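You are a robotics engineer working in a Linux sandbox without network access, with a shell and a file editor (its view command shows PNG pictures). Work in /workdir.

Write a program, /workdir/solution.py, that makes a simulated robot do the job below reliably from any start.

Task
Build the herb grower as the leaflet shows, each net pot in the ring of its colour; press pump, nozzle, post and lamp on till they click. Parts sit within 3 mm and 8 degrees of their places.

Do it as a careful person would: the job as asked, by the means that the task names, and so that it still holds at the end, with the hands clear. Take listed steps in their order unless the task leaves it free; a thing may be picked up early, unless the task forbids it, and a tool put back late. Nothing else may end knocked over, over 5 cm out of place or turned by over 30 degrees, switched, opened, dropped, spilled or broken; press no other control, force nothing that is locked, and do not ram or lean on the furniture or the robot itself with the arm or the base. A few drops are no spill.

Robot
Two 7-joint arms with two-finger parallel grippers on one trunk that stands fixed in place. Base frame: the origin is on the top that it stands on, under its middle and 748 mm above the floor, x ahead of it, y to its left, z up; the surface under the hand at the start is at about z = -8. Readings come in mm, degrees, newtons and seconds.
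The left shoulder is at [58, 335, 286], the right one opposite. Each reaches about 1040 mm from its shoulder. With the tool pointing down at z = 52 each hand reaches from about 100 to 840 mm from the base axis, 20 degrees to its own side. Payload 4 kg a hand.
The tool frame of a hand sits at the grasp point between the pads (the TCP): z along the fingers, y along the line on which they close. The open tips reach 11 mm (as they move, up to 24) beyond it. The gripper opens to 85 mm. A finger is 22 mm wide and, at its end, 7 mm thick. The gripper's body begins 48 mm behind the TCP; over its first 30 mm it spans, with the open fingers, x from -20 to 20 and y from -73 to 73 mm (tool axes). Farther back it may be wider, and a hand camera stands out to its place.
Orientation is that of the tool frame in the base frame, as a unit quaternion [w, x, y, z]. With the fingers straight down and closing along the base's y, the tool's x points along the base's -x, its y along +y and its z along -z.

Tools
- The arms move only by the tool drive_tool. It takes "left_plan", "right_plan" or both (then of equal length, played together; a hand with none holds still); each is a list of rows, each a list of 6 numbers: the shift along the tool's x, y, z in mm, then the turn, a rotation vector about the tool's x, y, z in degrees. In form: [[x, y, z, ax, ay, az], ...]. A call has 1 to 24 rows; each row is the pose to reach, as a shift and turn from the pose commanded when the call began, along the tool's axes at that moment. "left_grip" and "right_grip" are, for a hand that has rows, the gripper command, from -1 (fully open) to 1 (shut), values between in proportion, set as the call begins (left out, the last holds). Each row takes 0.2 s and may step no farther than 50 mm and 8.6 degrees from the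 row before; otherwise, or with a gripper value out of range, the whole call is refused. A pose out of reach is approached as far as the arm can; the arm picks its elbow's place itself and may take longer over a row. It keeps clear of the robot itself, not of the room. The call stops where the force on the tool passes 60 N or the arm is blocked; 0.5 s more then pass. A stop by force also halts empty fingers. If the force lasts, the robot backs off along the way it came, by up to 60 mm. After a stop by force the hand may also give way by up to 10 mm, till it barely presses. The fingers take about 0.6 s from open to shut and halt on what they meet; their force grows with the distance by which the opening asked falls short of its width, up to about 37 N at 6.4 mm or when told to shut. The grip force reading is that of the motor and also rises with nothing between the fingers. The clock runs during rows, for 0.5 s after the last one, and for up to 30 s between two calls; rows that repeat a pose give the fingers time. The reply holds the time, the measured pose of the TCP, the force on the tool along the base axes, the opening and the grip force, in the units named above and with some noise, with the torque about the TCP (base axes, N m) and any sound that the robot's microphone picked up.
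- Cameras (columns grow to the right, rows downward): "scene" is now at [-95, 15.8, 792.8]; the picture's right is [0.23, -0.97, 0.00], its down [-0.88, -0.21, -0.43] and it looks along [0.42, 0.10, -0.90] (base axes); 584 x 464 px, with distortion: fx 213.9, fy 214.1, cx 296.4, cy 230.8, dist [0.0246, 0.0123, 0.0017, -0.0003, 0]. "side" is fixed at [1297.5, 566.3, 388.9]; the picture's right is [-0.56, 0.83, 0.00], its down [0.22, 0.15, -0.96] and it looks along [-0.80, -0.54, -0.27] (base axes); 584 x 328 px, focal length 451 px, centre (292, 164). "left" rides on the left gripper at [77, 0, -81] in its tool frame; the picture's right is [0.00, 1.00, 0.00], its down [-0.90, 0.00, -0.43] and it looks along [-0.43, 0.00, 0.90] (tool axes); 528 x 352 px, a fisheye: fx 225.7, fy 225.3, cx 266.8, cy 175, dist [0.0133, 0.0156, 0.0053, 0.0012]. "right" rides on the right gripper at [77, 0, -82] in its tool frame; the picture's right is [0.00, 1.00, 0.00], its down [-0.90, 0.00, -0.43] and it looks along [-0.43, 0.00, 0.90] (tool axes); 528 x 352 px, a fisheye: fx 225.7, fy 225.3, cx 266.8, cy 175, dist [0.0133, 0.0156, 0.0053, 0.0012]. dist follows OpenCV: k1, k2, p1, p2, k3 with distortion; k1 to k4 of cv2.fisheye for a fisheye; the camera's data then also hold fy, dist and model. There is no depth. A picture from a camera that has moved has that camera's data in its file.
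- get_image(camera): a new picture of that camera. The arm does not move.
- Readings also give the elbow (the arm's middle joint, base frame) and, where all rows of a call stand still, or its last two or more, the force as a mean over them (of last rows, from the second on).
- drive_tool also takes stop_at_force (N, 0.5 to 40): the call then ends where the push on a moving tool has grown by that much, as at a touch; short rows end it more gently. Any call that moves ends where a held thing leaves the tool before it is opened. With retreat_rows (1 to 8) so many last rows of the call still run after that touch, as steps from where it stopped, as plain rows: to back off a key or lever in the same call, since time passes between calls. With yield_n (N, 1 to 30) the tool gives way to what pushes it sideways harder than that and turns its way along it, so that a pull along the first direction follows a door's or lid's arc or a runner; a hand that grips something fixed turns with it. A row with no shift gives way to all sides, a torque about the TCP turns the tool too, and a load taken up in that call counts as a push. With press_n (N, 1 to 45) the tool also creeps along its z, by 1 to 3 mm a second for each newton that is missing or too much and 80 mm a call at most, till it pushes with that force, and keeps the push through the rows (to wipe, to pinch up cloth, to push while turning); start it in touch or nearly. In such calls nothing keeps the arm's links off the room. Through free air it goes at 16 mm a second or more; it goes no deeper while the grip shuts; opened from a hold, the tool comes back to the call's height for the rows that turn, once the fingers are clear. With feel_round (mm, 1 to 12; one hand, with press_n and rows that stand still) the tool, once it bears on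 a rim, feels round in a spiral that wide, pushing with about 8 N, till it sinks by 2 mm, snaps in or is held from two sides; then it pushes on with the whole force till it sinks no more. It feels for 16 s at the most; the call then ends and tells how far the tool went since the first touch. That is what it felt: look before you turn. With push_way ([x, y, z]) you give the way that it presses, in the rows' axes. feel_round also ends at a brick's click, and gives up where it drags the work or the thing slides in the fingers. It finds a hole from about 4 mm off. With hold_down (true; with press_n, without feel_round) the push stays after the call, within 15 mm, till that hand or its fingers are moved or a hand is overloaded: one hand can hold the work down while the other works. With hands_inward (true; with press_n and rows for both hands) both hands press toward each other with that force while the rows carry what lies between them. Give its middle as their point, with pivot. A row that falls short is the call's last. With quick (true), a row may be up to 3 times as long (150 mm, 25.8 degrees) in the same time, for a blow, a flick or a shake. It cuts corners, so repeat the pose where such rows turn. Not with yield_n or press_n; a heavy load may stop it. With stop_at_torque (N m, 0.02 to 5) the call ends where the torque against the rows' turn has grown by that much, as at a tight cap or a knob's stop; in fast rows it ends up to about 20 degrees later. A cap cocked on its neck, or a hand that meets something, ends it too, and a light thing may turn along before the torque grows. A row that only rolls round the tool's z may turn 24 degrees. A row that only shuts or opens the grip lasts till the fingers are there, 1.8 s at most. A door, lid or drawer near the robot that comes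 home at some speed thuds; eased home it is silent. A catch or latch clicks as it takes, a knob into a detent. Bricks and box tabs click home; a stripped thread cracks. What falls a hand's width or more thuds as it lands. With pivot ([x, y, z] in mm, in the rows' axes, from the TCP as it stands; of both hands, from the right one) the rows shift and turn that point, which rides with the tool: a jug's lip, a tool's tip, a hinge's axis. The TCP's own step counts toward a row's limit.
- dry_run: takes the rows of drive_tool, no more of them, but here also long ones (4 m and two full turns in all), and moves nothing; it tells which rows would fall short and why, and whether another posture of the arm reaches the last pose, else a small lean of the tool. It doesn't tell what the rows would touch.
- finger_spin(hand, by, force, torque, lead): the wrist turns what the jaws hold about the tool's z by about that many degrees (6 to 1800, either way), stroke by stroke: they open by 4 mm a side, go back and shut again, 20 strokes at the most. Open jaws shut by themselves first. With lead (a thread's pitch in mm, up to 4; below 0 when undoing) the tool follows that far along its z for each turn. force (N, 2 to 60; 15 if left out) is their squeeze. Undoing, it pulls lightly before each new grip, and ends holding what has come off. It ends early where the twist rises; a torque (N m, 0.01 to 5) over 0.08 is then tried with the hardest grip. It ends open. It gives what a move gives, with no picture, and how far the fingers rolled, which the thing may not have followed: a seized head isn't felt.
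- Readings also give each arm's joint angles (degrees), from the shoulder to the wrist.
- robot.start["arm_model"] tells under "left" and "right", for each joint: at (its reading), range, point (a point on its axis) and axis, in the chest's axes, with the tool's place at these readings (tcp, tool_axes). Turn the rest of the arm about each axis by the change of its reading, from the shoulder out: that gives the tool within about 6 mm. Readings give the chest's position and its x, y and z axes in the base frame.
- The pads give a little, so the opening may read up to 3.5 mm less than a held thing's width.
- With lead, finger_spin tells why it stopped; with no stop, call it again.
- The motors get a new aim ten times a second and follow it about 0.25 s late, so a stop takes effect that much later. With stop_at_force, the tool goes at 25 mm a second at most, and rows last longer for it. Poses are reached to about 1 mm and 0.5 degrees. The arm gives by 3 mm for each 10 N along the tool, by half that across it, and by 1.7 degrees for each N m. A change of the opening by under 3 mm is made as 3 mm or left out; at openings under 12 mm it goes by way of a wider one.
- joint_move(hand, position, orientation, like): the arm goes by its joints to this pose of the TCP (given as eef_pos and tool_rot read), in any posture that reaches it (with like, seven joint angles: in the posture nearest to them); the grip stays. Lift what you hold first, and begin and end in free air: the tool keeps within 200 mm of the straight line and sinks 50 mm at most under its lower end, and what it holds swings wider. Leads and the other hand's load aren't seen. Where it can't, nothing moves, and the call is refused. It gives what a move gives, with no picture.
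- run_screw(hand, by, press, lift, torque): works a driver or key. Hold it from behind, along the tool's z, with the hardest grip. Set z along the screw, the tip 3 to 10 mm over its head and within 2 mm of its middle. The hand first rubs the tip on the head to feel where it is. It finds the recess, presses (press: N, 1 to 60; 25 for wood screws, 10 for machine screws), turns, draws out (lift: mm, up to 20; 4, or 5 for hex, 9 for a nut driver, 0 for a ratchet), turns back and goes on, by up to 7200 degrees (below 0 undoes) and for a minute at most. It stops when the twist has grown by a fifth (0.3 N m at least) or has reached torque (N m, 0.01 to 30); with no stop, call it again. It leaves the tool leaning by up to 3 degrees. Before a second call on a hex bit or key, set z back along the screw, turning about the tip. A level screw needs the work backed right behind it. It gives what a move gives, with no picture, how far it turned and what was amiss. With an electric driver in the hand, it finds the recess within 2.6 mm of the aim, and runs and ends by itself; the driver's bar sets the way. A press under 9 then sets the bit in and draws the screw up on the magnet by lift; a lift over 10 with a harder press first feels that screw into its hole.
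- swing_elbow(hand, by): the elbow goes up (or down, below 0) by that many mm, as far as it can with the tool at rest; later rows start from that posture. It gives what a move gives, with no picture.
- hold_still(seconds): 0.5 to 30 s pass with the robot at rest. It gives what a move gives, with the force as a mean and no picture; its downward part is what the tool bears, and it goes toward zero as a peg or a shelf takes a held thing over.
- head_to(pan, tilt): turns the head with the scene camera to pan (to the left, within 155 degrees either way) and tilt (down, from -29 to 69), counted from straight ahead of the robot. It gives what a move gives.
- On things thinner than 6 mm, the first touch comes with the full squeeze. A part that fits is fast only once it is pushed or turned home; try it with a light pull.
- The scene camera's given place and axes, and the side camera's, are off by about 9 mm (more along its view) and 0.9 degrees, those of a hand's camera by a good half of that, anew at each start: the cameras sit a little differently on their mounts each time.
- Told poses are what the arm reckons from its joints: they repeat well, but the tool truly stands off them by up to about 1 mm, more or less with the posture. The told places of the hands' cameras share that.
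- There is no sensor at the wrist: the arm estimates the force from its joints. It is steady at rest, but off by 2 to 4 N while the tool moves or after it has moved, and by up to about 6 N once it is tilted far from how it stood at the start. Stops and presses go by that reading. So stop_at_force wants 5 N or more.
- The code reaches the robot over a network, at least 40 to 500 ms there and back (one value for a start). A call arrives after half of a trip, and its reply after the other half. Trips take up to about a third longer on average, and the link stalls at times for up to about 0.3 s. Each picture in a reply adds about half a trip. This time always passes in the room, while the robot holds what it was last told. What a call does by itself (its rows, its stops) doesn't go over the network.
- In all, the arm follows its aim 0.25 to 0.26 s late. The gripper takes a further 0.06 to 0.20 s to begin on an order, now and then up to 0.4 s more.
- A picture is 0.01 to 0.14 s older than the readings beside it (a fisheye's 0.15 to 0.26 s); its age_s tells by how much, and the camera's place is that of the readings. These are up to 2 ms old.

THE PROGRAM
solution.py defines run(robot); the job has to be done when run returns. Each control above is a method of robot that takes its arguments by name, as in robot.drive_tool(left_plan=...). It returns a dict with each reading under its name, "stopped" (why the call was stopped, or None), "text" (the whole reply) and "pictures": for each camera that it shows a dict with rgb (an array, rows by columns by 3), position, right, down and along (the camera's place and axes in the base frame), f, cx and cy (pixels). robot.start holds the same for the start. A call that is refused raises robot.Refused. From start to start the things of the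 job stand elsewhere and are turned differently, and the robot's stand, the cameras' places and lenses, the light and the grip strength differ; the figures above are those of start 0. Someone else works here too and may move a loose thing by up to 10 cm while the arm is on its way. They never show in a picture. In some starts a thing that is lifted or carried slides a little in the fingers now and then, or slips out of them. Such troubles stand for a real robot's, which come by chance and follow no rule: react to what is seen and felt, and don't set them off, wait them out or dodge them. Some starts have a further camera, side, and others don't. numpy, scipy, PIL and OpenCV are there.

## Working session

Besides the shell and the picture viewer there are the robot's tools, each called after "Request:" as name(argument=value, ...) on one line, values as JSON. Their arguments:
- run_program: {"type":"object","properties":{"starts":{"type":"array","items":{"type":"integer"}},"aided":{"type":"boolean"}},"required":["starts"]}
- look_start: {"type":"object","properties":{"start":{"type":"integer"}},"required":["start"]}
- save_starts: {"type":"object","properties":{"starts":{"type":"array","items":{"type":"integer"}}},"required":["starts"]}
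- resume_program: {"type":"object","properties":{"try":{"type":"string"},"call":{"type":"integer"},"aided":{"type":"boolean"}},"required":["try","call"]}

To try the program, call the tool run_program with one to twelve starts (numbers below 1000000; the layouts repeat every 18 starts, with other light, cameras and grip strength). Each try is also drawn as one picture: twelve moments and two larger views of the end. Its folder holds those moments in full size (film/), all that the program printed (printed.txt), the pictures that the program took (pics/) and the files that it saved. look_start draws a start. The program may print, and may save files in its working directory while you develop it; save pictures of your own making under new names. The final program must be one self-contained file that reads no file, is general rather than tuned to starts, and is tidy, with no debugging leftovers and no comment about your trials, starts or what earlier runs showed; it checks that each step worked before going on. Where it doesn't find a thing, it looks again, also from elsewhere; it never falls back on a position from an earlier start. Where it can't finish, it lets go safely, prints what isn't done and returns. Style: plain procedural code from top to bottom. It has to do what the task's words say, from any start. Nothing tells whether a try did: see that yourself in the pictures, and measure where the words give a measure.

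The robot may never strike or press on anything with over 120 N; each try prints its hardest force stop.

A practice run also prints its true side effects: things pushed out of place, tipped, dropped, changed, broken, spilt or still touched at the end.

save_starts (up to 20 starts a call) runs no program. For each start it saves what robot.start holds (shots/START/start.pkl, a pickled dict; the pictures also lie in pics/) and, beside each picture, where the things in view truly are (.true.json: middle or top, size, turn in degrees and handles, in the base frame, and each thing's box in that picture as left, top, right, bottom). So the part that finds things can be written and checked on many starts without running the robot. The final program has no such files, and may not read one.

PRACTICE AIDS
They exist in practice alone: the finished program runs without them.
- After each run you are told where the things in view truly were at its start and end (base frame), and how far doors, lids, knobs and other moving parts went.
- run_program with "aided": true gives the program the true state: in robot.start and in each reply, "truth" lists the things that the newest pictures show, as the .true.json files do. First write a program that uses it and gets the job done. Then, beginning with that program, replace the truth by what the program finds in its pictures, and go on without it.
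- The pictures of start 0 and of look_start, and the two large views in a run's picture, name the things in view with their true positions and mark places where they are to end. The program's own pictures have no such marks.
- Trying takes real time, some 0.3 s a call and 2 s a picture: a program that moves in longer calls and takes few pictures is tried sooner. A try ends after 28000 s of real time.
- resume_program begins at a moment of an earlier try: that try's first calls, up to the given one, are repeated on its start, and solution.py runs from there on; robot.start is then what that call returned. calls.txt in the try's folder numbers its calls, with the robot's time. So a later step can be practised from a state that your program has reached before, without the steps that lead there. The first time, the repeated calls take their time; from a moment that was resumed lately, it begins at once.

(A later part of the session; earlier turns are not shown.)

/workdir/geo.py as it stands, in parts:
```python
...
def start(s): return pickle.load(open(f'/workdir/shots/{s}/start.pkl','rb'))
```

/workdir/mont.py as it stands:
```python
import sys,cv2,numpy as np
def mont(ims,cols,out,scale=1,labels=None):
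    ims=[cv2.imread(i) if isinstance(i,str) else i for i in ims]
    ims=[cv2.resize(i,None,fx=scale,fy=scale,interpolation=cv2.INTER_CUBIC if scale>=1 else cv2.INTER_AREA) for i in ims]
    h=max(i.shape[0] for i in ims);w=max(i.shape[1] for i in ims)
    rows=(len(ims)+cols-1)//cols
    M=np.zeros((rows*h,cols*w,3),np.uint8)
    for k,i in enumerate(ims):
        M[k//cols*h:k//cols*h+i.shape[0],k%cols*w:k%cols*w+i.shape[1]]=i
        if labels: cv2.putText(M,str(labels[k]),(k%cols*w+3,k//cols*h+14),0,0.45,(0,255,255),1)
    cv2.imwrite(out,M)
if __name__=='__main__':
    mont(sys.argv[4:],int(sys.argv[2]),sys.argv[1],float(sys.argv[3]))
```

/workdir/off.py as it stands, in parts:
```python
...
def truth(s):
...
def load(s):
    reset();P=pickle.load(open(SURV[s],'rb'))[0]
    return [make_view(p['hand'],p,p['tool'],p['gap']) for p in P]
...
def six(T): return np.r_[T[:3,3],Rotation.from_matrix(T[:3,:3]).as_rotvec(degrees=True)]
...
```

```bash
cd /workdir && cat dev/log.py lg.py sv.py off.py mk.py ed.py; python lg.py 014_8 pump 70 0 -b
```

```text
import pickle,time,os,copy,traceback,glob
cv2.setNumThreads(1)
np.set_printoptions(suppress=True,precision=1,linewidth=200)
D=SimpleNamespace(n=0,depth=0,f=None)
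def log(*a):
    if D.f is None: D.f=open('log.txt','a')
    print(' '*D.depth+' '.join(str(x) for x in a),file=D.f,flush=True)
def six(T):
    if T is None: return 'None'
    s=swing_between(UP if T[2,2]>-0.2 else -UP,T[:3,2]);x=Rotation.from_rotvec(-s).apply(T[:3,0]);s=np.degrees(s)
    return '[%.1f %.1f %.1f |%.1f %.1f y%.1f]'%(*T[:3,3],s[0],s[1],np.degrees(np.arctan2(x[1],x[0])))
def brief(a):
    if isinstance(a,np.ndarray): return six(a) if a.shape==(4,4) else str(a)
    if isinstance(a,float): return '%.2f'%a
    if isinstance(a,(list,)): return '[%d]'%len(a)
    if isinstance(a,tuple): return '('+', '.join(brief(x) for x in a)+')'
    if hasattr(a,'grip'): return 'PLAN %s %s cost %.1f seat %s gaps %.0f/%.0f/%.0f from %s to %s'%(a.thing.kind,a.hand,a.cost,bool(a.seat),a.width,a.take_gap,a.end_gap,six(a.thing.pose@a.grip) if a.thing.pose is not None else 'hand',six(destination(a)@a.grip))
    if hasattr(a,'kind'): return a.kind
    if hasattr(a,'rgb'): return 'view%d'%a.n
    return str(a)[:60]
def state(): return {k:v for k,v in vars(world).items() if k not in('robot','reply')}
class Proxy:
    def __init__(s,r): s.r=r;s.start=r.start;s.Refused=r.Refused
    def __getattr__(s,name):
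        def call(**k):
            try: r=getattr(s.r,name)(**k)
            except s.r.Refused as e:
                log('#REFUSED',name,str(e)[:200]);raise
            D.n+=1
            if 'left_eef_pos' in r:
                for h in [h for h in SIDES if h+'_plan' in k or k.get('hand')==h]:
                    w,x,y,z=r[h+'_tool_rot']
                    log('#%d %.1fs %s %s n%d'%(D.n,r['clock'],name[:5],h[0],len(k.get(h+'_plan',[]))),six(frame(r[h+'_eef_pos'],Rotation.from_quat([x,y,z,w]).as_matrix())),'F',np.array(r[h+'_force']),'gap %.1f/%.0f'%(r[h+'_finger_gap'],r[h+'_finger_force']),'HEARD '+str(r['heard']) if r.get('heard') else '','STOP '+str(r['stopped'])[11:].replace('the force on the tool changed by as much as was asked','touch').split(';')[0][:90] if r['stopped'] else '')
                if r.get('heard') and name=='hold_still': log('HEARD',r['heard'])
            elif r.get('heard'): log('HEARD(img)',r['heard'])
            return r
        return call
def wrap(name,after=None,quiet=False):
    f=globals()[name]
    def g(*a,**k):
        t=time.process_time()
        if not quiet: log('>'+name,*[brief(x) for x in a])
        D.depth+=1
        pre=after(a,None) if after else None
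        try: r=f(*a,**k)
        finally: D.depth-=1
        t=time.process_time()-t
        log('<'+name,*([brief(x) for x in a[:1]] if quiet else []),brief(r),after(a,pre) if after else '','cpu%.1f'%t if t>1 else '')
        return r
    globals()[name]=g
def _moved(a,pre):
    if pre is None: return [a[0].pose]
    return brief(D.score)+' '+six(a[0].pose)+' d'+six(inv(pre[0])@a[0].pose) if pre[0] is not None and a[0].pose is not None else six(a[0].pose)
def _load(a,pre):
    h=world.held[a[0]]
    if not h: return 'nothing'
    if pre is None: return [h.pose]
    c=frame(SHAPES[h.thing.kind].centre);return brief(D.score)+' '+six(tool_pose(a[0])@h.pose)+' in tool d %s rot %s'%(((h.pose@c)-(pre[0]@c))[:3,3],Rotation.from_matrix((h.pose@inv(pre[0]))[:3,:3]).as_rotvec(degrees=True))
_tv=take_view
def take_view(hand):
    v=_tv(hand);v.n=D.n;os.makedirs('views',exist_ok=True)
    d={k:x for k,x in vars(v).items() if k not in('fingers','loads','colours','rgb')};d['rgb']=v.rgb.astype(np.uint8)
    pickle.dump((d,{k:x for k,x in state().items() if k!='table_top'}),open('views/%04d.pkl'%D.n,'wb'));log('view',D.n,hand)
    return v
for n in 'take put press press_with_tips search survey confirm clear_way settle push_aside'.split():
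    if n in globals(): wrap(n)
wrap('plan_move',quiet=True)
_bf=best_fit
def best_fit(*a,**k):
    r=_bf(*a,**k);D.prev=getattr(D,'score',None);D.score=r[0];return r
wrap('sits_right',lambda a,pre:[1] if pre is None else brief(D.prev)+' '+brief(D.score),True)
wrap('track',_moved,True);wrap('measure_load',_load,True)
_install=install
def install(seat,*a):
    log('=====',seat.kind,'call',D.n,'table %.1f'%world.table)
    os.makedirs('states',exist_ok=True);pickle.dump((state(),D.n,world.reply['clock']),open('states/%04d.pkl'%D.n,'wb'))
    if seat.kind==globals().get('STOP_AT'): raise SystemExit
    return _install(seat,*a)
_survey=survey
def survey():
    if world.reply['clock']<5: return _survey()
    here=os.getcwd().split('_start')[-1].split('_')[0]
    for f in sorted(glob.glob('/workdir/runs/*_start%s*/states/*.pkl'%here))[::-1]:
        st,n,clock=pickle.load(open(f,'rb'))
        if f.split('/')[3] in open('/workdir/dev/resume.txt').read().split() and abs(clock-world.reply['clock'])<0.3:
            vars(world).update(st);D.n=n;log('resumed from',f);return
    raise RuntimeError('no state %s %s'%(os.getcwd(),world.reply['clock']))
_run=run
def run(robot):
    t=time.time()
    try: _run(Proxy(robot))
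    except SystemExit: pass
    except Exception:
        log(traceback.format_exc());print(traceback.format_exc()[-500:])
    log('END calls',D.n,'clock',world.reply['clock'],'real %.0f cpu %.0f'%(time.time()-t,time.process_time()))
    for t in world.things: log('FINAL',t.kind,bool(t.seat),six(t.pose))
    pickle.dump((state(),D.n,world.reply['clock']),open('final.pkl','wb'))
import sys,re
# lg.py run step-regex [max lines] [skip] [-b brief]
run=sys.argv[1].replace('_','_start');pat=sys.argv[2];n=int(sys.argv[3]) if len(sys.argv)>3 else 60;skip=int(sys.argv[4]) if len(sys.argv)>4 else 0;b='-b' in sys.argv
on=False;out=[];kind=''
for l in open(f'/workdir/runs/{run}/log.txt'):
    l=l.rstrip()
    if l.startswith('====='): kind=l[6:].split(' call')[0];on=bool(re.search(pat,l)) or (on and pat[0]=='#')
    elif pat[0]=='#' and (l.strip().startswith(pat+' ') or l.strip().startswith('view '+pat[1:]+' ')): on=True
    if not on or l.startswith('FINAL') or l.strip().startswith(('>take','>put','<press','>confirm','<confirm')): continue
    m=re.match(r'\s*<track (.*?) ([01][.0-9]*) ',l);bad=m and float(m[2])<.38
    if m and not bad and m[1] not in(kind,'tank','deck','post'): continue
    if b and (l.strip().startswith('#') and not re.search('STOP|HEARD|REF',l) or (m and not bad)): continue
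    l=re.sub(r' \d+\.\ds drive','',l).replace('-0.0','0').replace(' 0.0 ',' 0 ').replace('|0.0','|0').replace('(left hand): ','').replace('(right hand): ','').replace('measure_load','load').replace(' None ',' ')
    out.append(re.sub(r'(?<=\S)  +',' ',l)[:170])
print('\n'.join(out[skip:skip+n]));print('(%d lines)'%len(out))
from off import *
# sv.py out cols scale box|- overlay(0/1) run:n,n,n ...
out,cols,scale,box,ov=sys.argv[1:6];ims=[];L=[]
box=None if box=='-' else tuple(map(int,box.split(',')))
for a in sys.argv[6:]:
    run,ns=a.split(':');run=run.replace('_','_start')
    for n in map(int,ns.split(',')):
        n=min(vnums(run),key=lambda k:abs(k-n));v=lv(run,n);ims.append(draw(v,(besides()+v.loads) if ov=='1' else [],box,float(scale)));L.append(f'{run} {n}')
mont(ims,int(cols),f'v/{out}.png',1,L)
import sys,os,glob,json,pickle,time,subprocess
os.environ['OMP_NUM_THREADS']=os.environ['OPENBLAS_NUM_THREADS']='1'
src=''.join(open(f).read() for f in sorted(glob.glob('/workdir/src/*.py')))
if not os.path.exists('/workdir/lib.py') or open('/workdir/lib.py').read()!=src: open('/workdir/lib.py','w').write(src)
import lib
from lib import *
from mont import mont
cv2.setNumThreads(1)
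np.set_printoptions(suppress=True,precision=2,linewidth=200)
NS=SimpleNamespace
NAME={'herb grower tank':'tank','filter block':'filter','level float':'float','planting deck':'deck','peat pellet':'pellet','seedling dome':'dome'}
SURV={int(f.split('start')[1].split('/')[0]):f for f in glob.glob('/workdir/runs/00[89]_*/mypics.pkl')}
def truth(s):
    out={}
    for f in glob.glob(f'/workdir/shots/{s}/pics/*.true.json'):
        for t in json.load(open(f))['things']:
            k=NAME.get(t['name'],t['name'].replace(' net',''))
            T=frame((*t['centre'][:2],t['foot_top_z'][0]))@turn('z',t['yaw'])
            if k=='tank':T=T@frame((0,-14,0))
            out[k,tuple(t['centre'])]=NS(kind=k,pose=T,placed=False)
    return list(out.values())
def reset():
    world.mount={h:frame() for h in SIDES};world.table=-4.;world.things=[];world.casts={h:[] for h in SIDES}
def load(s):
    reset();P=pickle.load(open(SURV[s],'rb'))[0]
    return [make_view(p['hand'],p,p['tool'],p['gap']) for p in P]
def yaw(T): return np.degrees(np.arctan2(T[1,0],T[0,0]))
def six(T): return np.r_[T[:3,3],Rotation.from_matrix(T[:3,:3]).as_rotvec(degrees=True)]
def draw(v,items,box=None,scale=2,others=True):
    uvs=[]
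    for it in items:
        m,T=(SHAPES[it.kind],it.pose) if hasattr(it,'kind') else it
        uvs.append(project(v,apply(T,m.points[visible_edges(m,T,v,[o for o in items if o is not it and hasattr(o,'kind')] if hasattr(it,'kind') else None)])))
    if box is None: box=(0,0,528,352)
    if isinstance(box,int):
        a=uvs[0] if len(uvs[0]) else np.array([[264,176]]);c=(a.min(0)+a.max(0))/2;r=np.ptp(a,axis=0).max()/2+box;box=np.r_[c-r,c+r].astype(int).clip(0)
    x0,y0,x1,y1=box;im=v.rgb[y0:y1,x0:x1,::-1].clip(0,255).astype(np.uint8)
    if scale>20: scale=scale/max(im.shape[:2])
    im=cv2.resize(im,None,fx=scale,fy=scale,interpolation=cv2.INTER_CUBIC)
    for uv in uvs:
        for u in (uv-[x0,y0]+.5)*scale-.5: cv2.circle(im,tuple((u*16).astype(int)),8 if scale<3 else 13,(255,0,255),-1,cv2.LINE_AA,4)
    return im
def lv(run,n,post=False):
    """load view n of a run and set world to the snapshot"""
    d,st=pickle.load(open(f'/workdir/runs/{run}/views/{n:04d}.pkl','rb'))
    vars(world).update(st);v=NS(**d);v.rgb=v.rgb.astype(np.float32);v.colours={};v.fingers=fingers_shape(v.gap);v.loads=[]
    h=world.held[v.hand]
    if h: v.loads=[(SHAPES[h.thing.kind],v.tool@h.pose)]
    return v
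def vnums(run): return sorted(int(os.path.basename(f)[:4]) for f in glob.glob(f'/workdir/runs/{run}/views/*.pkl'))
import sys,glob
# mk.py [piece-letters|all] [dev files...]
which=sys.argv[1] if len(sys.argv)>1 else 'all'
fs=[f for f in sorted(glob.glob('/workdir/src/*.py')) if which=='all' or f.split('/')[-1][0] in which]
src=''.join(open(f).read() for f in fs).rstrip('\n')+'\n'
open('/workdir/sol.py','w').write(src)
for f in sys.argv[2:]: src+='\n\n'+open('/workdir/dev/'+f+'.py').read()
open('/workdir/solution.py','w').write(src)
compile(src,'solution.py','exec')
import glob
def rep(a,b,n=1):
    hit=[f for f in glob.glob('/workdir/src/*.py') if a in open(f).read()]
    assert len(hit)==1,(hit,a[:60]);s=open(hit[0]).read();assert n==0 or s.count(a)==n,(s.count(a),a[:60]);open(hit[0],'w').write(s.replace(a,b))
def fn(name,new):
    import re
    hit=[f for f in glob.glob('/workdir/src/*.py') if '\ndef %s('%name in open(f).read()];assert len(hit)==1,(name,hit)
    s=open(hit[0]).read();i=s.index('\ndef %s('%name)+1;j=s.find('\n\n\n',i);j=len(s) if j<0 else j+3
    open(hit[0],'w').write(s[:i]+(new.strip('\n')+'\n\n\n' if new.strip() else '')+s[j:])
===== pump call 41 table -2.1
<plan_move pump PLAN pump right cost 7.7 seat False gaps 42/60/60 from [377.4 346.0 27.1 |2.0 -29.9 y-176.1] to [396.0 532.7 25.5 |60.0 0 y90.0] cpu1.6
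 view 45 right
<take True
 view 52 right
 <load right 0.75 [397.6 546.3 87.4 |0.7 0 y179.8] in tool d [-0.3 1.2 -0.2] rot [-0.1 0.6 -0.1]
 #54 r n6 [390.4 535.2 77.9 |59.9 -0.1 y90.5] F [ 0.2 -0.4 -0.2] gap 42.0/46 STOP row 6 the arm was blocked (upper arm on something outside)
 view 55 right
 <load right 0.75 [390.9 548.5 50.4 |1.3 -1.0 y179.9] in tool d [ 0.1 -0.1 0.2] rot [-0.2 0.4 -0.2]
 #56 r n3 [392.0 535.7 68.5 |59.6 0 y90.5] F [ 0.5 -1.8 -0.2] gap 42.0/45 STOP row 3 the arm was blocked (upper arm on something outside)
 #57 r n21 [385.5 539.7 62.0 |60.4 -0.5 y91.2] F [ 0.3 -1.7 0.9] gap 42.0/45 STOP row 18 the arm was blocked (upper arm on something outside)
<put True
===== pump call 59 table -2.1
<plan_move pump PLAN pump left cost 1.0 seat True gaps 42/60/60 from [385.2 552.2 69.9 |1.8 -2.0 y90.1] to [509.9 29.0 37.2 |0 0 y13.3]
 view 63 left
 <track pump 0.26 0.26 [386.4 553.3 34.6 |1.8 -2.0 y-179.9] d[0 0 0.0 |0 0 y0]
 >search pump
  view 65 left
  view 68 left
  view 71 left
  view 74 left
  <track pump 0.06 0.06 [386.4 553.3 34.6 |1.8 -2.0 y-179.9] d[0 0 0.0 |0 0 y0]
 <search cpu10.0
<take False cpu10.5
===== pump call 74 table -2.1
<plan_move pump PLAN pump left cost 0.4 seat True gaps 42/60/60 from [383.6 549.1 32.8 |-0.1 0.4 y88.9] to [509.9 29.0 37.2 |0 0 y13.3]
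 view 76 left
<take True
 view 83 left
 <load left 0.63 [507.3 40.7 86.7 |0 -1.2 y-75.0] in tool d [-0.1 0.5 0.2] rot [-0.1 1. -0.1]
 view 86 left
 <load left 0.62 [508.8 39.8 76.8 |-0.1 -0.7 y-74.9] in tool d [-0.4 -0.1 -0.1] rot [ 0.1 -0.1 -0.1]
 #88 l n24 [509.4 39.1 45.1 |0 -0.1 y15.2] F [-0.6 1.4 0.4] gap 42.0/45 STOP row 24 touch
 >press left 31.08 22 40.08
 view 96 left
 <load left 0.47 [509.1 38.3 8.9 |-0.2 -0.1 y-74.9] in tool d [ 0.2 -0.1 0.2] rot [ 0.3 -0.6 0. ]
 #98 l n7 [509.2 37.6 44.7 |-0.2 -0.1 y14.7] F [-1.4 0.8 -0.7] gap 42.0/45 STOP row 4 touch
 >press left 31.79 22 40.79
 view 106 left
 <load left 0.47 [508.9 37.4 9.2 |-0.3 0.8 y-75.5] in tool d [ 0. 0.2 -0.4] rot [ 0.3 -0.7 -0. ]
 #108 l n7 [510.2 36.8 44.4 |-0.4 0.1 y14.6] F [ 0.4 0.9 -1.5] gap 42.0/45 STOP row 4 touch
 >press left 31.50 22 40.50
 view 116 left
 <load left 0.43 [509.4 36.5 9.3 |-0.4 1.5 y-75.3] in tool d [-0.1 0.1 -0.6] rot [ 0.1 -0.9 -0.2]
 #118 l n8 [508.8 34.9 44.1 |-0.6 -1.1 y13.8] F [ 0.5 0.7 -1.2] gap 42.0/45 STOP row 5 touch
 >press left 30.86 22 39.86
 view 126 left
 <load left 0.51 [508.9 35.1 9.0 |0.3 -1.1 y-76.0] in tool d [ 0.6 -0.1 0.3] rot [ 0.3 1.9 -0.1]
 >press left 31.16 22 40.16
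  #136 l n2 [508.9 32.4 35.7 |-1.0 -0.9 y14.3] F [-5.2 1.2 21.1] gap 42.0/46 HEARD snap
<put True cpu1.9
 view 140 left
 <sits_right pump True 0.54 0.56
(53 lines)
```

```bash
cd /workdir && grep -n "track tank\|FINAL tank\|FINAL leaf" runs/014_start8/log.txt | head -24; ls runs/014_start8; cat runs/014_start8/printed.txt | head -20; python - <<'E'
from off import *
for t in truth(8):
    if t.kind in('tank','deck'): print(t.kind,six(t.pose))
E
```

```text
120: <track tank 0.65 0.65 [509.0 29.0 -3.8 |-0.0 0.0 y103.3] d[0.2 0.9 -1.7 |0.0 -0.0 y0.0] 
125: <track tank 0.74 0.74 [508.1 28.8 -4.4 |-0.0 0.0 y103.3] d[0.0 0.9 -0.6 |0.0 0.0 y-0.0] 
139: <track tank 0.79 0.79 [508.1 28.7 -3.9 |-0.0 0.0 y103.2] d[-0.1 -0.0 0.5 |0.0 0.0 y-0.0] 
153: <track tank 0.78 0.78 [508.2 28.7 -3.8 |-0.0 0.0 y103.2] d[-0.0 -0.0 0.1 |0.0 -0.0 y-0.0] 
167: <track tank 0.77 0.77 [508.2 28.5 -3.8 |-0.0 0.0 y103.2] d[-0.2 -0.0 -0.0 |0.0 0.0 y0.0] 
181: <track tank 0.79 0.79 [508.8 28.8 -3.9 |-0.0 0.0 y103.3] d[0.1 -0.6 -0.0 |0.0 0.0 y0.1] 
200: <track tank 0.61 0.61 [509.4 31.9 -4.6 |-0.0 0.0 y103.7] d[2.9 -1.3 -0.7 |0.0 -0.0 y0.4] 
210: <track tank 0.73 0.73 [508.0 32.7 -4.6 |-0.0 0.0 y103.6] d[1.2 1.2 -0.0 |0.0 -0.0 y-0.0] 
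224: <track tank 0.75 0.75 [508.0 31.6 -4.4 |-0.0 0.0 y103.7] d[-1.1 0.2 0.1 |0.0 0.0 y0.0] 
233: <track tank 0.81 0.81 [508.3 31.9 -4.5 |-0.0 0.0 y103.6] d[0.2 -0.4 -0.1 |0.0 0.0 y-0.0] 
242: <track tank 0.77 0.77 [509.0 32.2 -4.4 |-0.0 0.0 y103.6] d[0.2 -0.8 0.2 |0.0 0.0 y-0.1] 
251: <track tank 0.74 0.74 [508.9 32.3 -4.3 |-0.0 0.0 y103.6] d[0.1 0.1 0.0 |0.0 0.0 y0.0] 
260: <track tank 0.70 0.70 [508.8 32.3 -4.2 |-0.0 0.0 y103.6] d[-0.0 0.1 0.1 |0.0 0.0 y-0.0] 
265: <track tank 0.69 0.69 [508.8 32.5 -4.1 |-0.0 0.0 y103.6] d[0.2 -0.0 0.1 |0.0 -0.0 y0.0] 
279: <track tank 0.67 0.67 [508.7 32.4 -4.0 |-0.0 0.0 y103.6] d[-0.1 0.1 0.1 |0.0 -0.0 y-0.1] 
293: <track tank 0.64 0.64 [508.7 32.4 -3.9 |-0.0 0.0 y103.5] d[0.0 0.0 0.1 |0.0 -0.0 y-0.0] 
307: <track tank 0.62 0.62 [508.9 32.4 -3.9 |-0.0 0.0 y103.5] d[-0.1 -0.2 -0.0 |0.0 -0.0 y-0.0] 
321: <track tank 0.61 0.61 [509.0 32.3 -4.0 |-0.0 0.0 y103.5] d[-0.1 -0.0 -0.1 |0.0 -0.0 y0.0] 
335: <track tank 0.61 0.61 [508.6 32.4 -4.3 |-0.0 0.0 y103.5] d[0.2 0.3 -0.3 |0.0 -0.0 y-0.0] 
355: <track tank 0.68 0.68 [508.7 32.4 -4.3 |-0.0 0.0 y103.5] d[-0.0 -0.1 0.0 |0.0 -0.0 y0.0] 
360: <track tank 0.67 0.67 [508.9 32.6 -4.2 |-0.0 0.0 y103.5] d[0.2 -0.3 0.1 |0.0 -0.0 y0.0] 
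374: <track tank 0.62 0.62 [508.9 32.5 -4.2 |-0.0 0.0 y103.5] d[-0.1 0.1 -0.0 |0.0 -0.0 y-0.0] 
388: <track tank 0.61 0.61 [509.0 32.7 -4.2 |-0.0 0.0 y103.4] d[0.1 -0.2 0.0 |0.0 -0.0 y-0.1] 
402: <track tank 0.63 0.63 [508.9 32.8 -4.3 |-0.0 0.0 y103.5] d[0.2 0.1 -0.1 |0.0 -0.0 y0.0] 
calls.txt
film
film.png
final.pkl
log.txt
pics
printed.txt
solution.py
states
views
Not done: nozzle
tank [509.64  30.15  -2.     0.     0.   103.  ]
deck [227. 376.  -2.  -0.  -0. -96.]
```

```bash
cd /workdir && python sv.py a 2 1.5 - 1 014_8:55,83,96,150 && python lg.py 014_12 pump 40 0 -b
```

```text
===== pump call 37 table -6.6
<plan_move pump PLAN pump right cost 12.5 seat False gaps 42/55/60 from [360.2 -5.4 24.8 |0 0 y-3.8] to [495.0 -439.8 24.8 |0 0 y-90.0] cpu1.6
 view 40 right
<take True
 view 46 right
 <load right 0.81 [495.6 -459.0 97.0 |-91.1 -0.5 y-179.5] in tool d [-0.6 0.5 0.3] rot [-0. 1.1 0.2]
 view 49 right
 <load right 0.79 [495.2 -459.7 21.8 |-90.4 0.2 y179.8] in tool d [ 0.4 -0.1 0.3] rot [ 0. 0.4 -0.1]
 #51 r n7 [495.7 -439.9 25.2 |1.3 -0.3 y-90.2] F [0.1 0.3 1.5] gap 42.0/38 STOP row 7 touch
<put True
===== pump call 53 table -6.6
<plan_move pump PLAN pump right cost 6.9 seat False gaps 42/60/60 from [495.8 -432.2 22.8 |-30.0 -0.1 y89.8] to [549.6 -546.5 21.1 |-52.0 30.0 y-120.0] cpu1.5
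 view 56 right
 <track pump 0.27 0.27 [495.8 -459.9 9.6 |-90.0 0.2 y179.7] d[0.0 0 0 |0 0 y0.0]
 >search pump
  view 59 right
  view 61 right
  view 63 right
  view 66 right
 <search cpu1.9
<take False cpu2.2
===== pump call 66 table -6.6
<plan_move pump PLAN pump right cost 6.9 seat False gaps 42/60/60 from [495.4 -432.8 22.8 |-30.0 -0.2 y90.0] to [549.6 -546.5 21.1 |-52.0 30.0 y-120.0] cpu1.5
 view 70 right
 <track pump 0.26 0.26 [495.5 -460.4 9.6 |-90.0 0 y179.8] d[0.0 0 0.0 |0 0 y0]
<take True
 view 78 right
 <load right 0.40 [543.4 -557.6 81.6 |1.6 -1.2 y-30.0] in tool d [-1.1 -0.3 0.9] rot [ 0.1 -1.9 -0. ]
 view 81 right
 <load right 0.42 [542.4 -558.3 5.6 |0.5 0 y-30.1] in tool d [-0.4 0. 0.8] rot [-0.1 -0.3 -0.1]
 #83 r n8 [551.2 -544.3 32.3 |-54.2 31.5 y-120.1] F [-1. 0.8 1.3] gap 42.0/31 STOP row 4 touch
<put True
===== pump call 85 table -6.6
<plan_move pump PLAN pump right cost 0 seat True gaps 42/60/60 from [543.3 -557.2 39.0 |0 0 y-120.2] to [474.4 -139.8 32.8 |0 0 y15.7]
 view 87 right
<take True
 view 94 right
 <load right 0.48 [475.0 -139.3 82.0 |0.1 -0.5 y105.7] in tool d [-0.2 0.1 -1.5] rot [0. 0.8 0.1]
 view 97 right
 <load right 0.33 [474.6 -140.8 12.8 |0.1 0.1 y105.7] in tool d [0. 0. 0.] rot [-0. -0. 0.]
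(265 lines)
```

View /workdir/v/a.png

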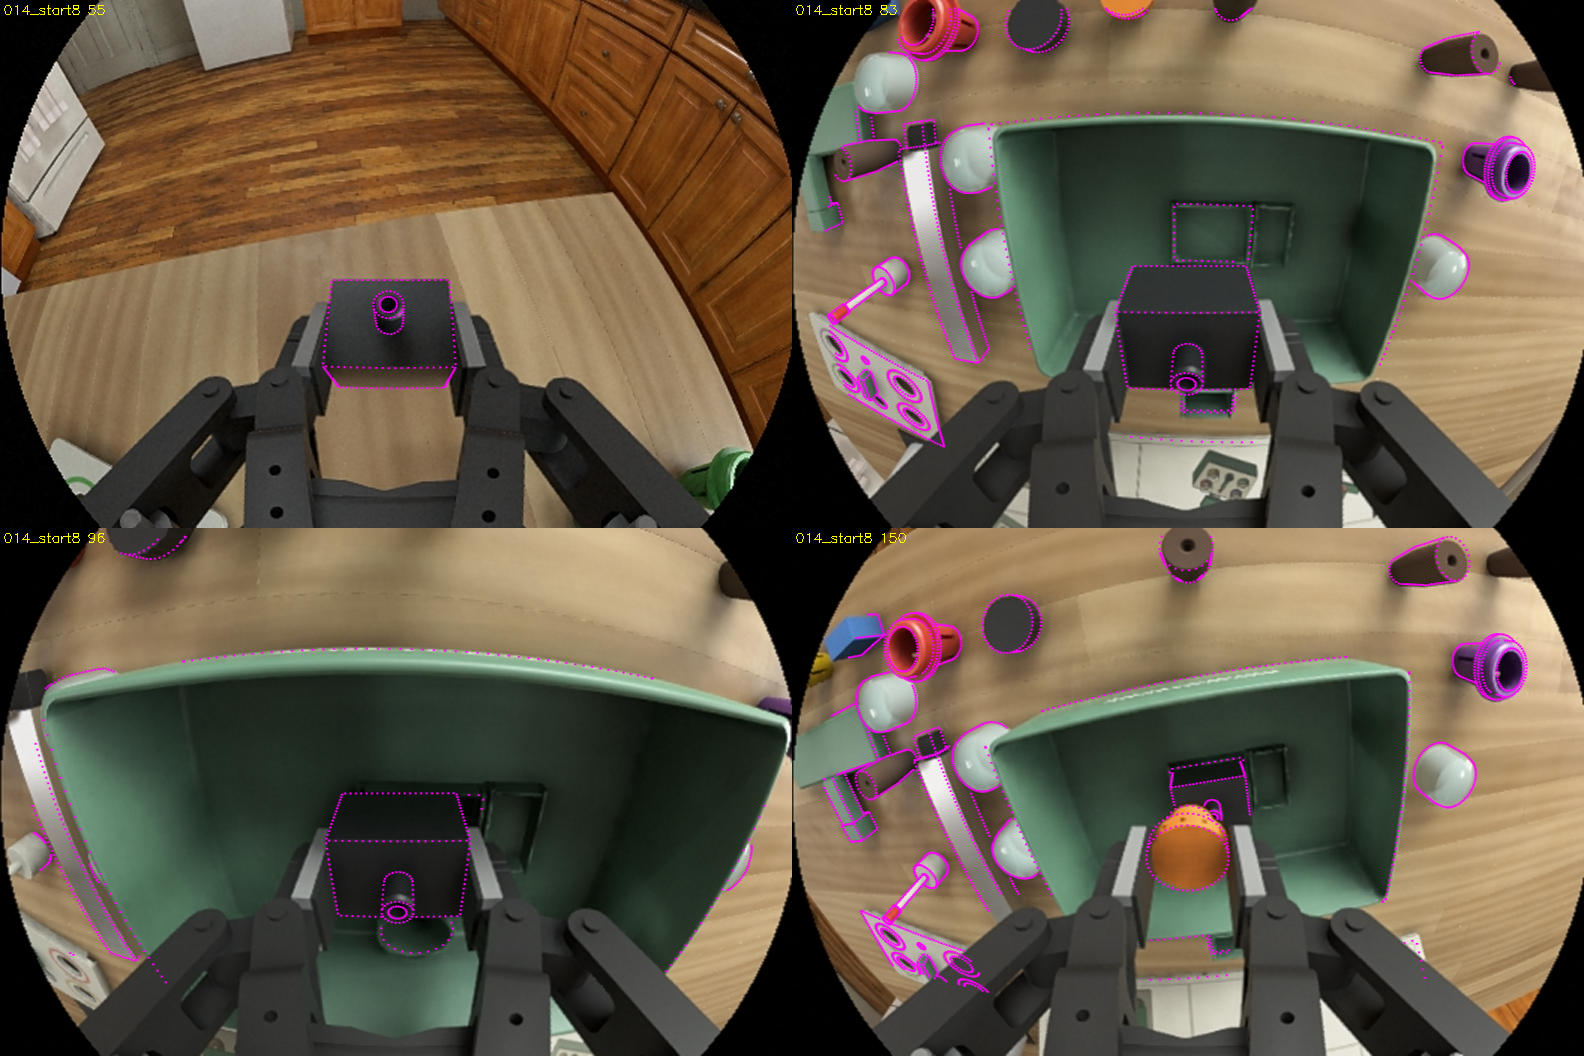

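```bash
cd /workdir && python lg.py 014_8 pump 75 0 | cut -c1-150; sed -n '54p;60,62p;82p;85p' runs/014_start8/calls.txt | cut -c1-400
```

```text
===== pump call 41 table -2.1
<plan_move pump PLAN pump right cost 7.7 seat False gaps 42/60/60 from [377.4 346.0 27.1 |2.0 -29.9 y-176.1] to [396.0 532.7 25.5 |60.0 0 y90.0] cpu1.
 #42 l n16 [401.8 540.7 302.1 |0.3 0 y-50.3] F [ 0.1 -1.3 -1.6] gap 85.2/0
 #43 r n24 [380.6 326.8 102.0 |1.5 -29.3 y-179.1] F [-0.3 -1.4 0.7] gap 85.2/0
 #44 r n2 [380.5 344.8 100.3 |2.0 -29.8 y-176.0] F [ 1.1 -0.3 -0.8] gap 85.2/0
 view 45 right
 <track pump 0.54 0.54 [405.1 349.6 13.9 |7.1 -89.7 y-85.5] d[-1.7 0 -0.2 |0 0.6 y0]
 <track deck 1 [226.8 374.9 -2.1 |0 0 y-96.3] d[0.0 0 0.0 |0 0 y0]
 <track post 0.72 0.72 [352.7 200.8 7.9 |-18.1 88.2 y101.6] d[0.9 0 1.8 |0 -0.1 y0]
 #46 r n3 [377.4 347.8 95.5 |2.2 -30.3 y-175.5] F [-0.5 -0.1 -1.3] gap 60.5/0
 #47 r n16 [377.6 348.4 26.4 |2.2 -30.3 y-175.5] F [0.3 0.7 0.7] gap 60.5/0
 #48 r n1 [377.6 348.5 26.8 |2.2 -30.3 y-175.5] F [1. 0.9 0.4] gap 42.0/45
 #49 r n6 [377.6 348.0 115.2 |2.2 -30.3 y-175.5] F [ 0.5 0.3 -0.5] gap 42.0/45
<take True
 #50 r n22 [398.7 534.0 118.3 |59.9 0 y89.9] F [-0.2 -1.2 0.6] gap 42.0/45
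 #51 145.8s swing r n0 [397.4 533.4 115.0 |59.7 0.1 y89.9] F [-0.4 -0.4 0.7] gap 42.0/45
 view 52 right
 <load right 0.75 [397.6 546.3 87.4 |0.7 0 y179.8] in tool d [-0.3 1.2 -0.2] rot [-0.1 0.6 -0.1]
 #53 r n3 [396.6 532.9 114.9 |59.1 0.2 y90.0] F [ 0.1 -0.3 -0.4] gap 42.0/45
 #54 r n6 [390.4 535.2 77.9 |59.9 -0.1 y90.5] F [ 0.2 -0.4 -0.2] gap 42.0/46 STOP row 6 the arm was blocked (upper arm on something outside)
 view 55 right
 <load right 0.75 [390.9 548.5 50.4 |1.3 -1.0 y179.9] in tool d [ 0.1 -0.1 0.2] rot [-0.2 0.4 -0.2]
 #56 r n3 [392.0 535.7 68.5 |59.6 0 y90.5] F [ 0.5 -1.8 -0.2] gap 42.0/45 STOP row 3 the arm was blocked (upper arm on something outside)
 #57 r n21 [385.5 539.7 62.0 |60.4 -0.5 y91.2] F [ 0.3 -1.7 0.9] gap 42.0/45 STOP row 18 the arm was blocked (upper arm on something outside)
 #58 r n1 [385.8 539.7 62.3 |60.4 -0.5 y91.2] F [-0.3 -1.4 1.6] gap 60.0/0
 #59 r n4 [385.0 539.2 105.5 |60.5 -0.4 y91.1] F [ 0.4 -1.9 0.3] gap 60.0/0
<put True
===== pump call 59 table -2.1
<plan_move pump PLAN pump left cost 1.0 seat True gaps 42/60/60 from [385.2 552.2 69.9 |1.8 -2.0 y90.1] to [509.9 29.0 37.2 |0 0 y13.3]
 #60 r n24 [399.1 -333.9 174.2 |11.5 -0.2 y57.7] F [ 1. -1.9 0.5] gap 60.0/0
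 #61 r n7 [401.7 -539.1 299.0 |0.1 0 y50.1] F [ 0.1 1. -0.5] gap 60.0/0
 #62 l n20 [385.4 552.1 124.7 |1.7 -2.0 y90.2] F [-0.2 0.4 -0.8] gap 85.2/0
 view 63 left
 <track pump 0.26 0.26 [386.4 553.3 34.6 |1.8 -2.0 y-179.9] d[0 0 0.0 |0 0 y0]
 >search pump
  #64 l n14 [346.2 552.0 194.8 |0.2 -0.1 y-179.9] F [ 1.3 -0.4 -1.9] gap 85.2/0
  view 65 left
  #66 l n12 [379.4 591.2 194.8 |-0.1 0.1 y99.7] F [-0.1 -0.9 -0.6] gap 85.2/0
  #67 188.8s swing l n0 [379.5 591.5 194.8 |0.1 0.1 y99.8] F [ 1.2 -0.7 -0.5] gap 85.2/0
  view 68 left
  #69 l n15 [424.4 553.0 195.3 |-0.1 0.3 y0] F [-0.6 0.2 -1.8] gap 85.2/0
  #70 196.2s swing l n0 [424.5 553.2 195.2 |0 0.2 y0.1] F [0.2 0.1 0.7] gap 85.2/0
  view 71 left
  #72 l n12 [392.7 513.5 194.8 |-0.2 0.1 y-80.0] F [1.1 0. 0.1] gap 85.2/0
  #73 201.6s swing l n0 [392.8 513.6 194.7 |-0.2 0.1 y-80.0] F [0.9 0.2 0. ] gap 85.2/0
  view 74 left
  <track deck 0.85 0.85 [227.2 374.7 -2.1 |0 0 y-96.3] d[0.1 0.4 0 |0 0 y0.1]
  <track pump 0.06 0.06 [386.4 553.3 34.6 |1.8 -2.0 y-179.9] d[0 0 0.0 |0 0 y0]
 <search cpu10.0
<take False cpu10.5
===== pump call 74 table -2.1
<plan_move pump PLAN pump left cost 0.4 seat True gaps 42/60/60 from [383.6 549.1 32.8 |-0.1 0.4 y88.9] to [509.9 29.0 37.2 |0 0 y13.3]
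 #75 l n23 [383.8 549.1 97.3 |-0.2 0.1 y88.5] F [ 2.1 0.3 -0.1] gap 85.2/0
 view 76 left
 <track pump 0.69 0.69 [383.5 549.2 -2.5 |-0.1 0.4 y-1.4] d[0.2 0.1 0 |0 0 y-0.2]
 #77 l n3 [383.8 548.7 92.3 |0.1 0.7 y88.9] F [1.5 0.4 0.8] gap 60.5/0
 #78 l n14 [383.7 548.7 32.5 |0.1 0.7 y88.9] F [1.4 0.3 0.3] gap 60.5/0
 #79 l n1 [384.0 549.0 32.9 |0.3 0.7 y88.9] F [1.3 0.6 0.5] gap 42.0/45
 #80 l n6 [383.4 549.2 121.8 |0.2 0.6 y88.9] F [ 1.1 1.1 -2.1] gap 42.0/45
<take True
 #81 l n17 [506.6 40.6 122.0 |0.2 -0.4 y15.2] F [ 1.7 0.6 -1.2] gap 42.0/45
 #82 233.4s swing l n0 [506.6 41.0 122.3 |0.2 -0.4 y15.2] F [ 0.9 -0.1 -1. ] gap 42.0/45
 view 83 left
 <load left 0.63 [507.3 40.7 86.7 |0 -1.2 y-75.0] in tool d [-0.1 0.5 0.2] rot [-0.1 1. -0.1]
 <track tank 0.65 0.65 [509.0 29.0 -3.8 |0 0 y103.3] d[0.2 0.9 -1.7 |0 0 y0.0]
 #84 l n3 [508.0 41.0 122.1 |0.2 -0.4 y15.2] F [ 0.4 -0.3 -1.4] gap 42.0/45
 #85 l n6 [508.8 40.3 112.3 |0 -0.1 y15.2] F [ 0.5 0. -0.4] gap 42.0/45
 view 86 left
 <load left 0.62 [508.8 39.8 76.8 |-0.1 -0.7 y-74.9] in tool d [-0.4 -0.1 -0.1] rot [ 0.1 -0.1 -0.1]
 <track tank 0.74 0.74 [508.1 28.8 -4.4 |0 0 y103.3] d[0.0 0.9 -0.6 |0 0 y0]
 #87 l n6 [509.4 39.2 96.5 |-0.1 -0.1 y15.2] F [ 2.2 0.5 -2.3] gap 42.0/45
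 #88 l n24 [509.4 39.1 45.1 |0 -0.1 y15.2] F [-0.6 1.4 0.4] gap 42.0/45 STOP row 24 touch
 >press left 31.08 22 40.08
  #89 l n2 [509.5 39.0 45.1 |0 -0.1 y15.2] F [-2.1 2.3 5.2] gap 42.0/45
  #90 l n2 [509.6 38.7 45.1 |0 -0.1 y15.2] F [-2.4 2.5 11.1] gap 42.0/46
(140 lines)
54 150.8 s drive_tool
60 169.3 s drive_tool
61 172.4 s drive_tool
62 177.4 s drive_tool
82 233.4 s swing_elbow
85 236.6 s drive_tool
```

View /workdir/runs/014_start8/film.png

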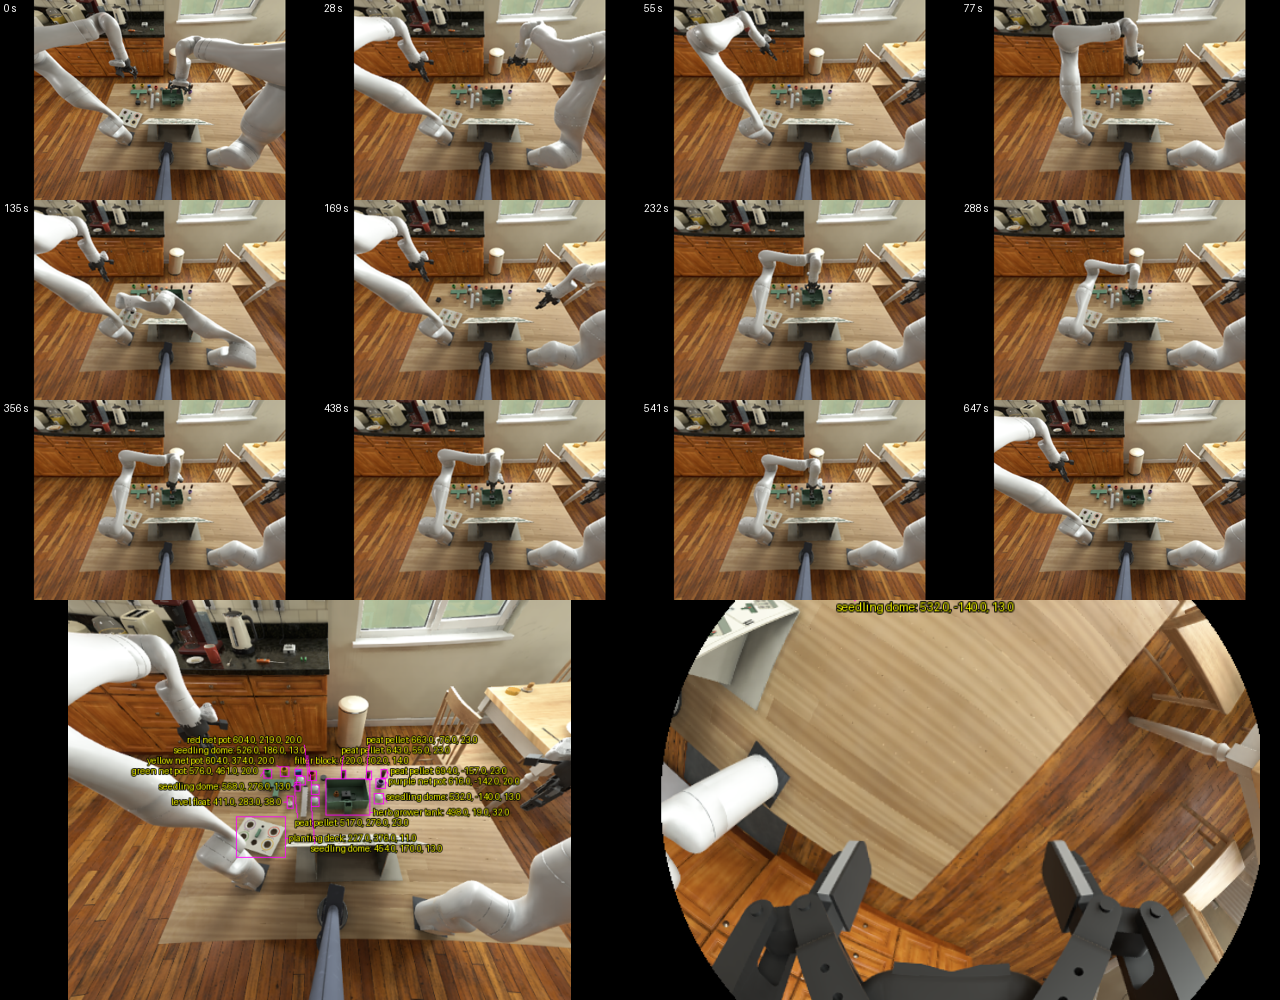

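```bash
cd /workdir; python - <<'E'
import pickle
s=pickle.load(open('shots/8/start.pkl','rb'))
for h in('left','right'):
    m=s['arm_model'][h]
    print(h,[ (j['at'],j['range']) for j in m['joints']] if 'joints' in m else m)
E
```

```text
left {'at': [114.64, -40.44, 74.43, 98.3, 38.62, 93.46, 138.15], 'range': [[-175.0, 175.0], [-126.0, 126.0], [-175.0, 175.0], [2.0, 145.0], [-175.0, 175.0], [-117.0, 117.0], [-175.0, 175.0]], 'point': [[60.0, 330.0, -128.3], [64.9, 327.8, 0.0], [127.6, 449.1, 160.2], [181.0, 569.6, 324.3], [332.3, 427.2, 341.3], [410.9, 356.5, 347.9], [410.8, 355.9, 180.4]], 'axis': [[0.0, 0.0, -1.0], [0.909, -0.4169, 0.0], [0.2704, 0.5896, 0.7611], [0.5496, 0.5545, -0.6248], [0.7432, -0.6662, 0.0624], [0.6676, 0.7445, -0.0025], [-0.0001, -0.0032, -1.0]], 'slides': [False, False, False, False, False, False, False], 'tcp': [410.8, 355.4, 38.4], 'tool_axes': [[-1.0, 0.0006, 0.0001], [0.0006, 1.0, -0.0032], [-0.0001, -0.0032, -1.0]]}
right {'at': [43.89, 20.74, -1.67, 86.45, 0.63, 72.79, 134.33], 'range': [[-175.0, 175.0], [-126.0, 126.0], [-175.0, 175.0], [2.0, 145.0], [-175.0, 175.0], [-117.0, 117.0], [-175.0, 175.0]], 'point': [[60.0, -330.0, -128.3], [63.7, -333.9, 0.0], [121.8, -286.8, 196.8], [171.0, -230.7, 393.6], [305.7, -83.9, 332.1], [376.3, -11.4, 300.8], [376.3, -11.3, 133.3]], 'axis': [[0.0, 0.0, 1.0], [-0.6933, 0.7207, 0.0], [-0.2552, -0.2455, -0.9352], [-0.7126, 0.7015, 0.0103], [-0.6681, -0.6829, 0.2954], [-0.7149, 0.6992, -0.0003], [-0.0005, -0.0001, 1.0]], 'slides': [False, False, False, False, False, False, False], 'tcp': [376.4, -11.3, -8.7], 'tool_axes': [[-1.0, 0.0007, -0.0005], [0.0007, 1.0, 0.0001], [0.0005, 0.0001, -1.0]]}
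```

```bash
cd /workdir && cat > solution.py <<'E'
def run(robot):
    r=robot.start
    for k in('left_joint angles','left_elbow','left_eef_pos','right_joint angles','text'): print(k,r[k])
    print(robot.dry_run(left_plan=[[0,12,0,0,0,0]])['text'])
    r=robot.drive_tool(left_plan=[[0,12,0,0,0,0]]*3);print(r['text'])
E
```

```text
(no output)
```

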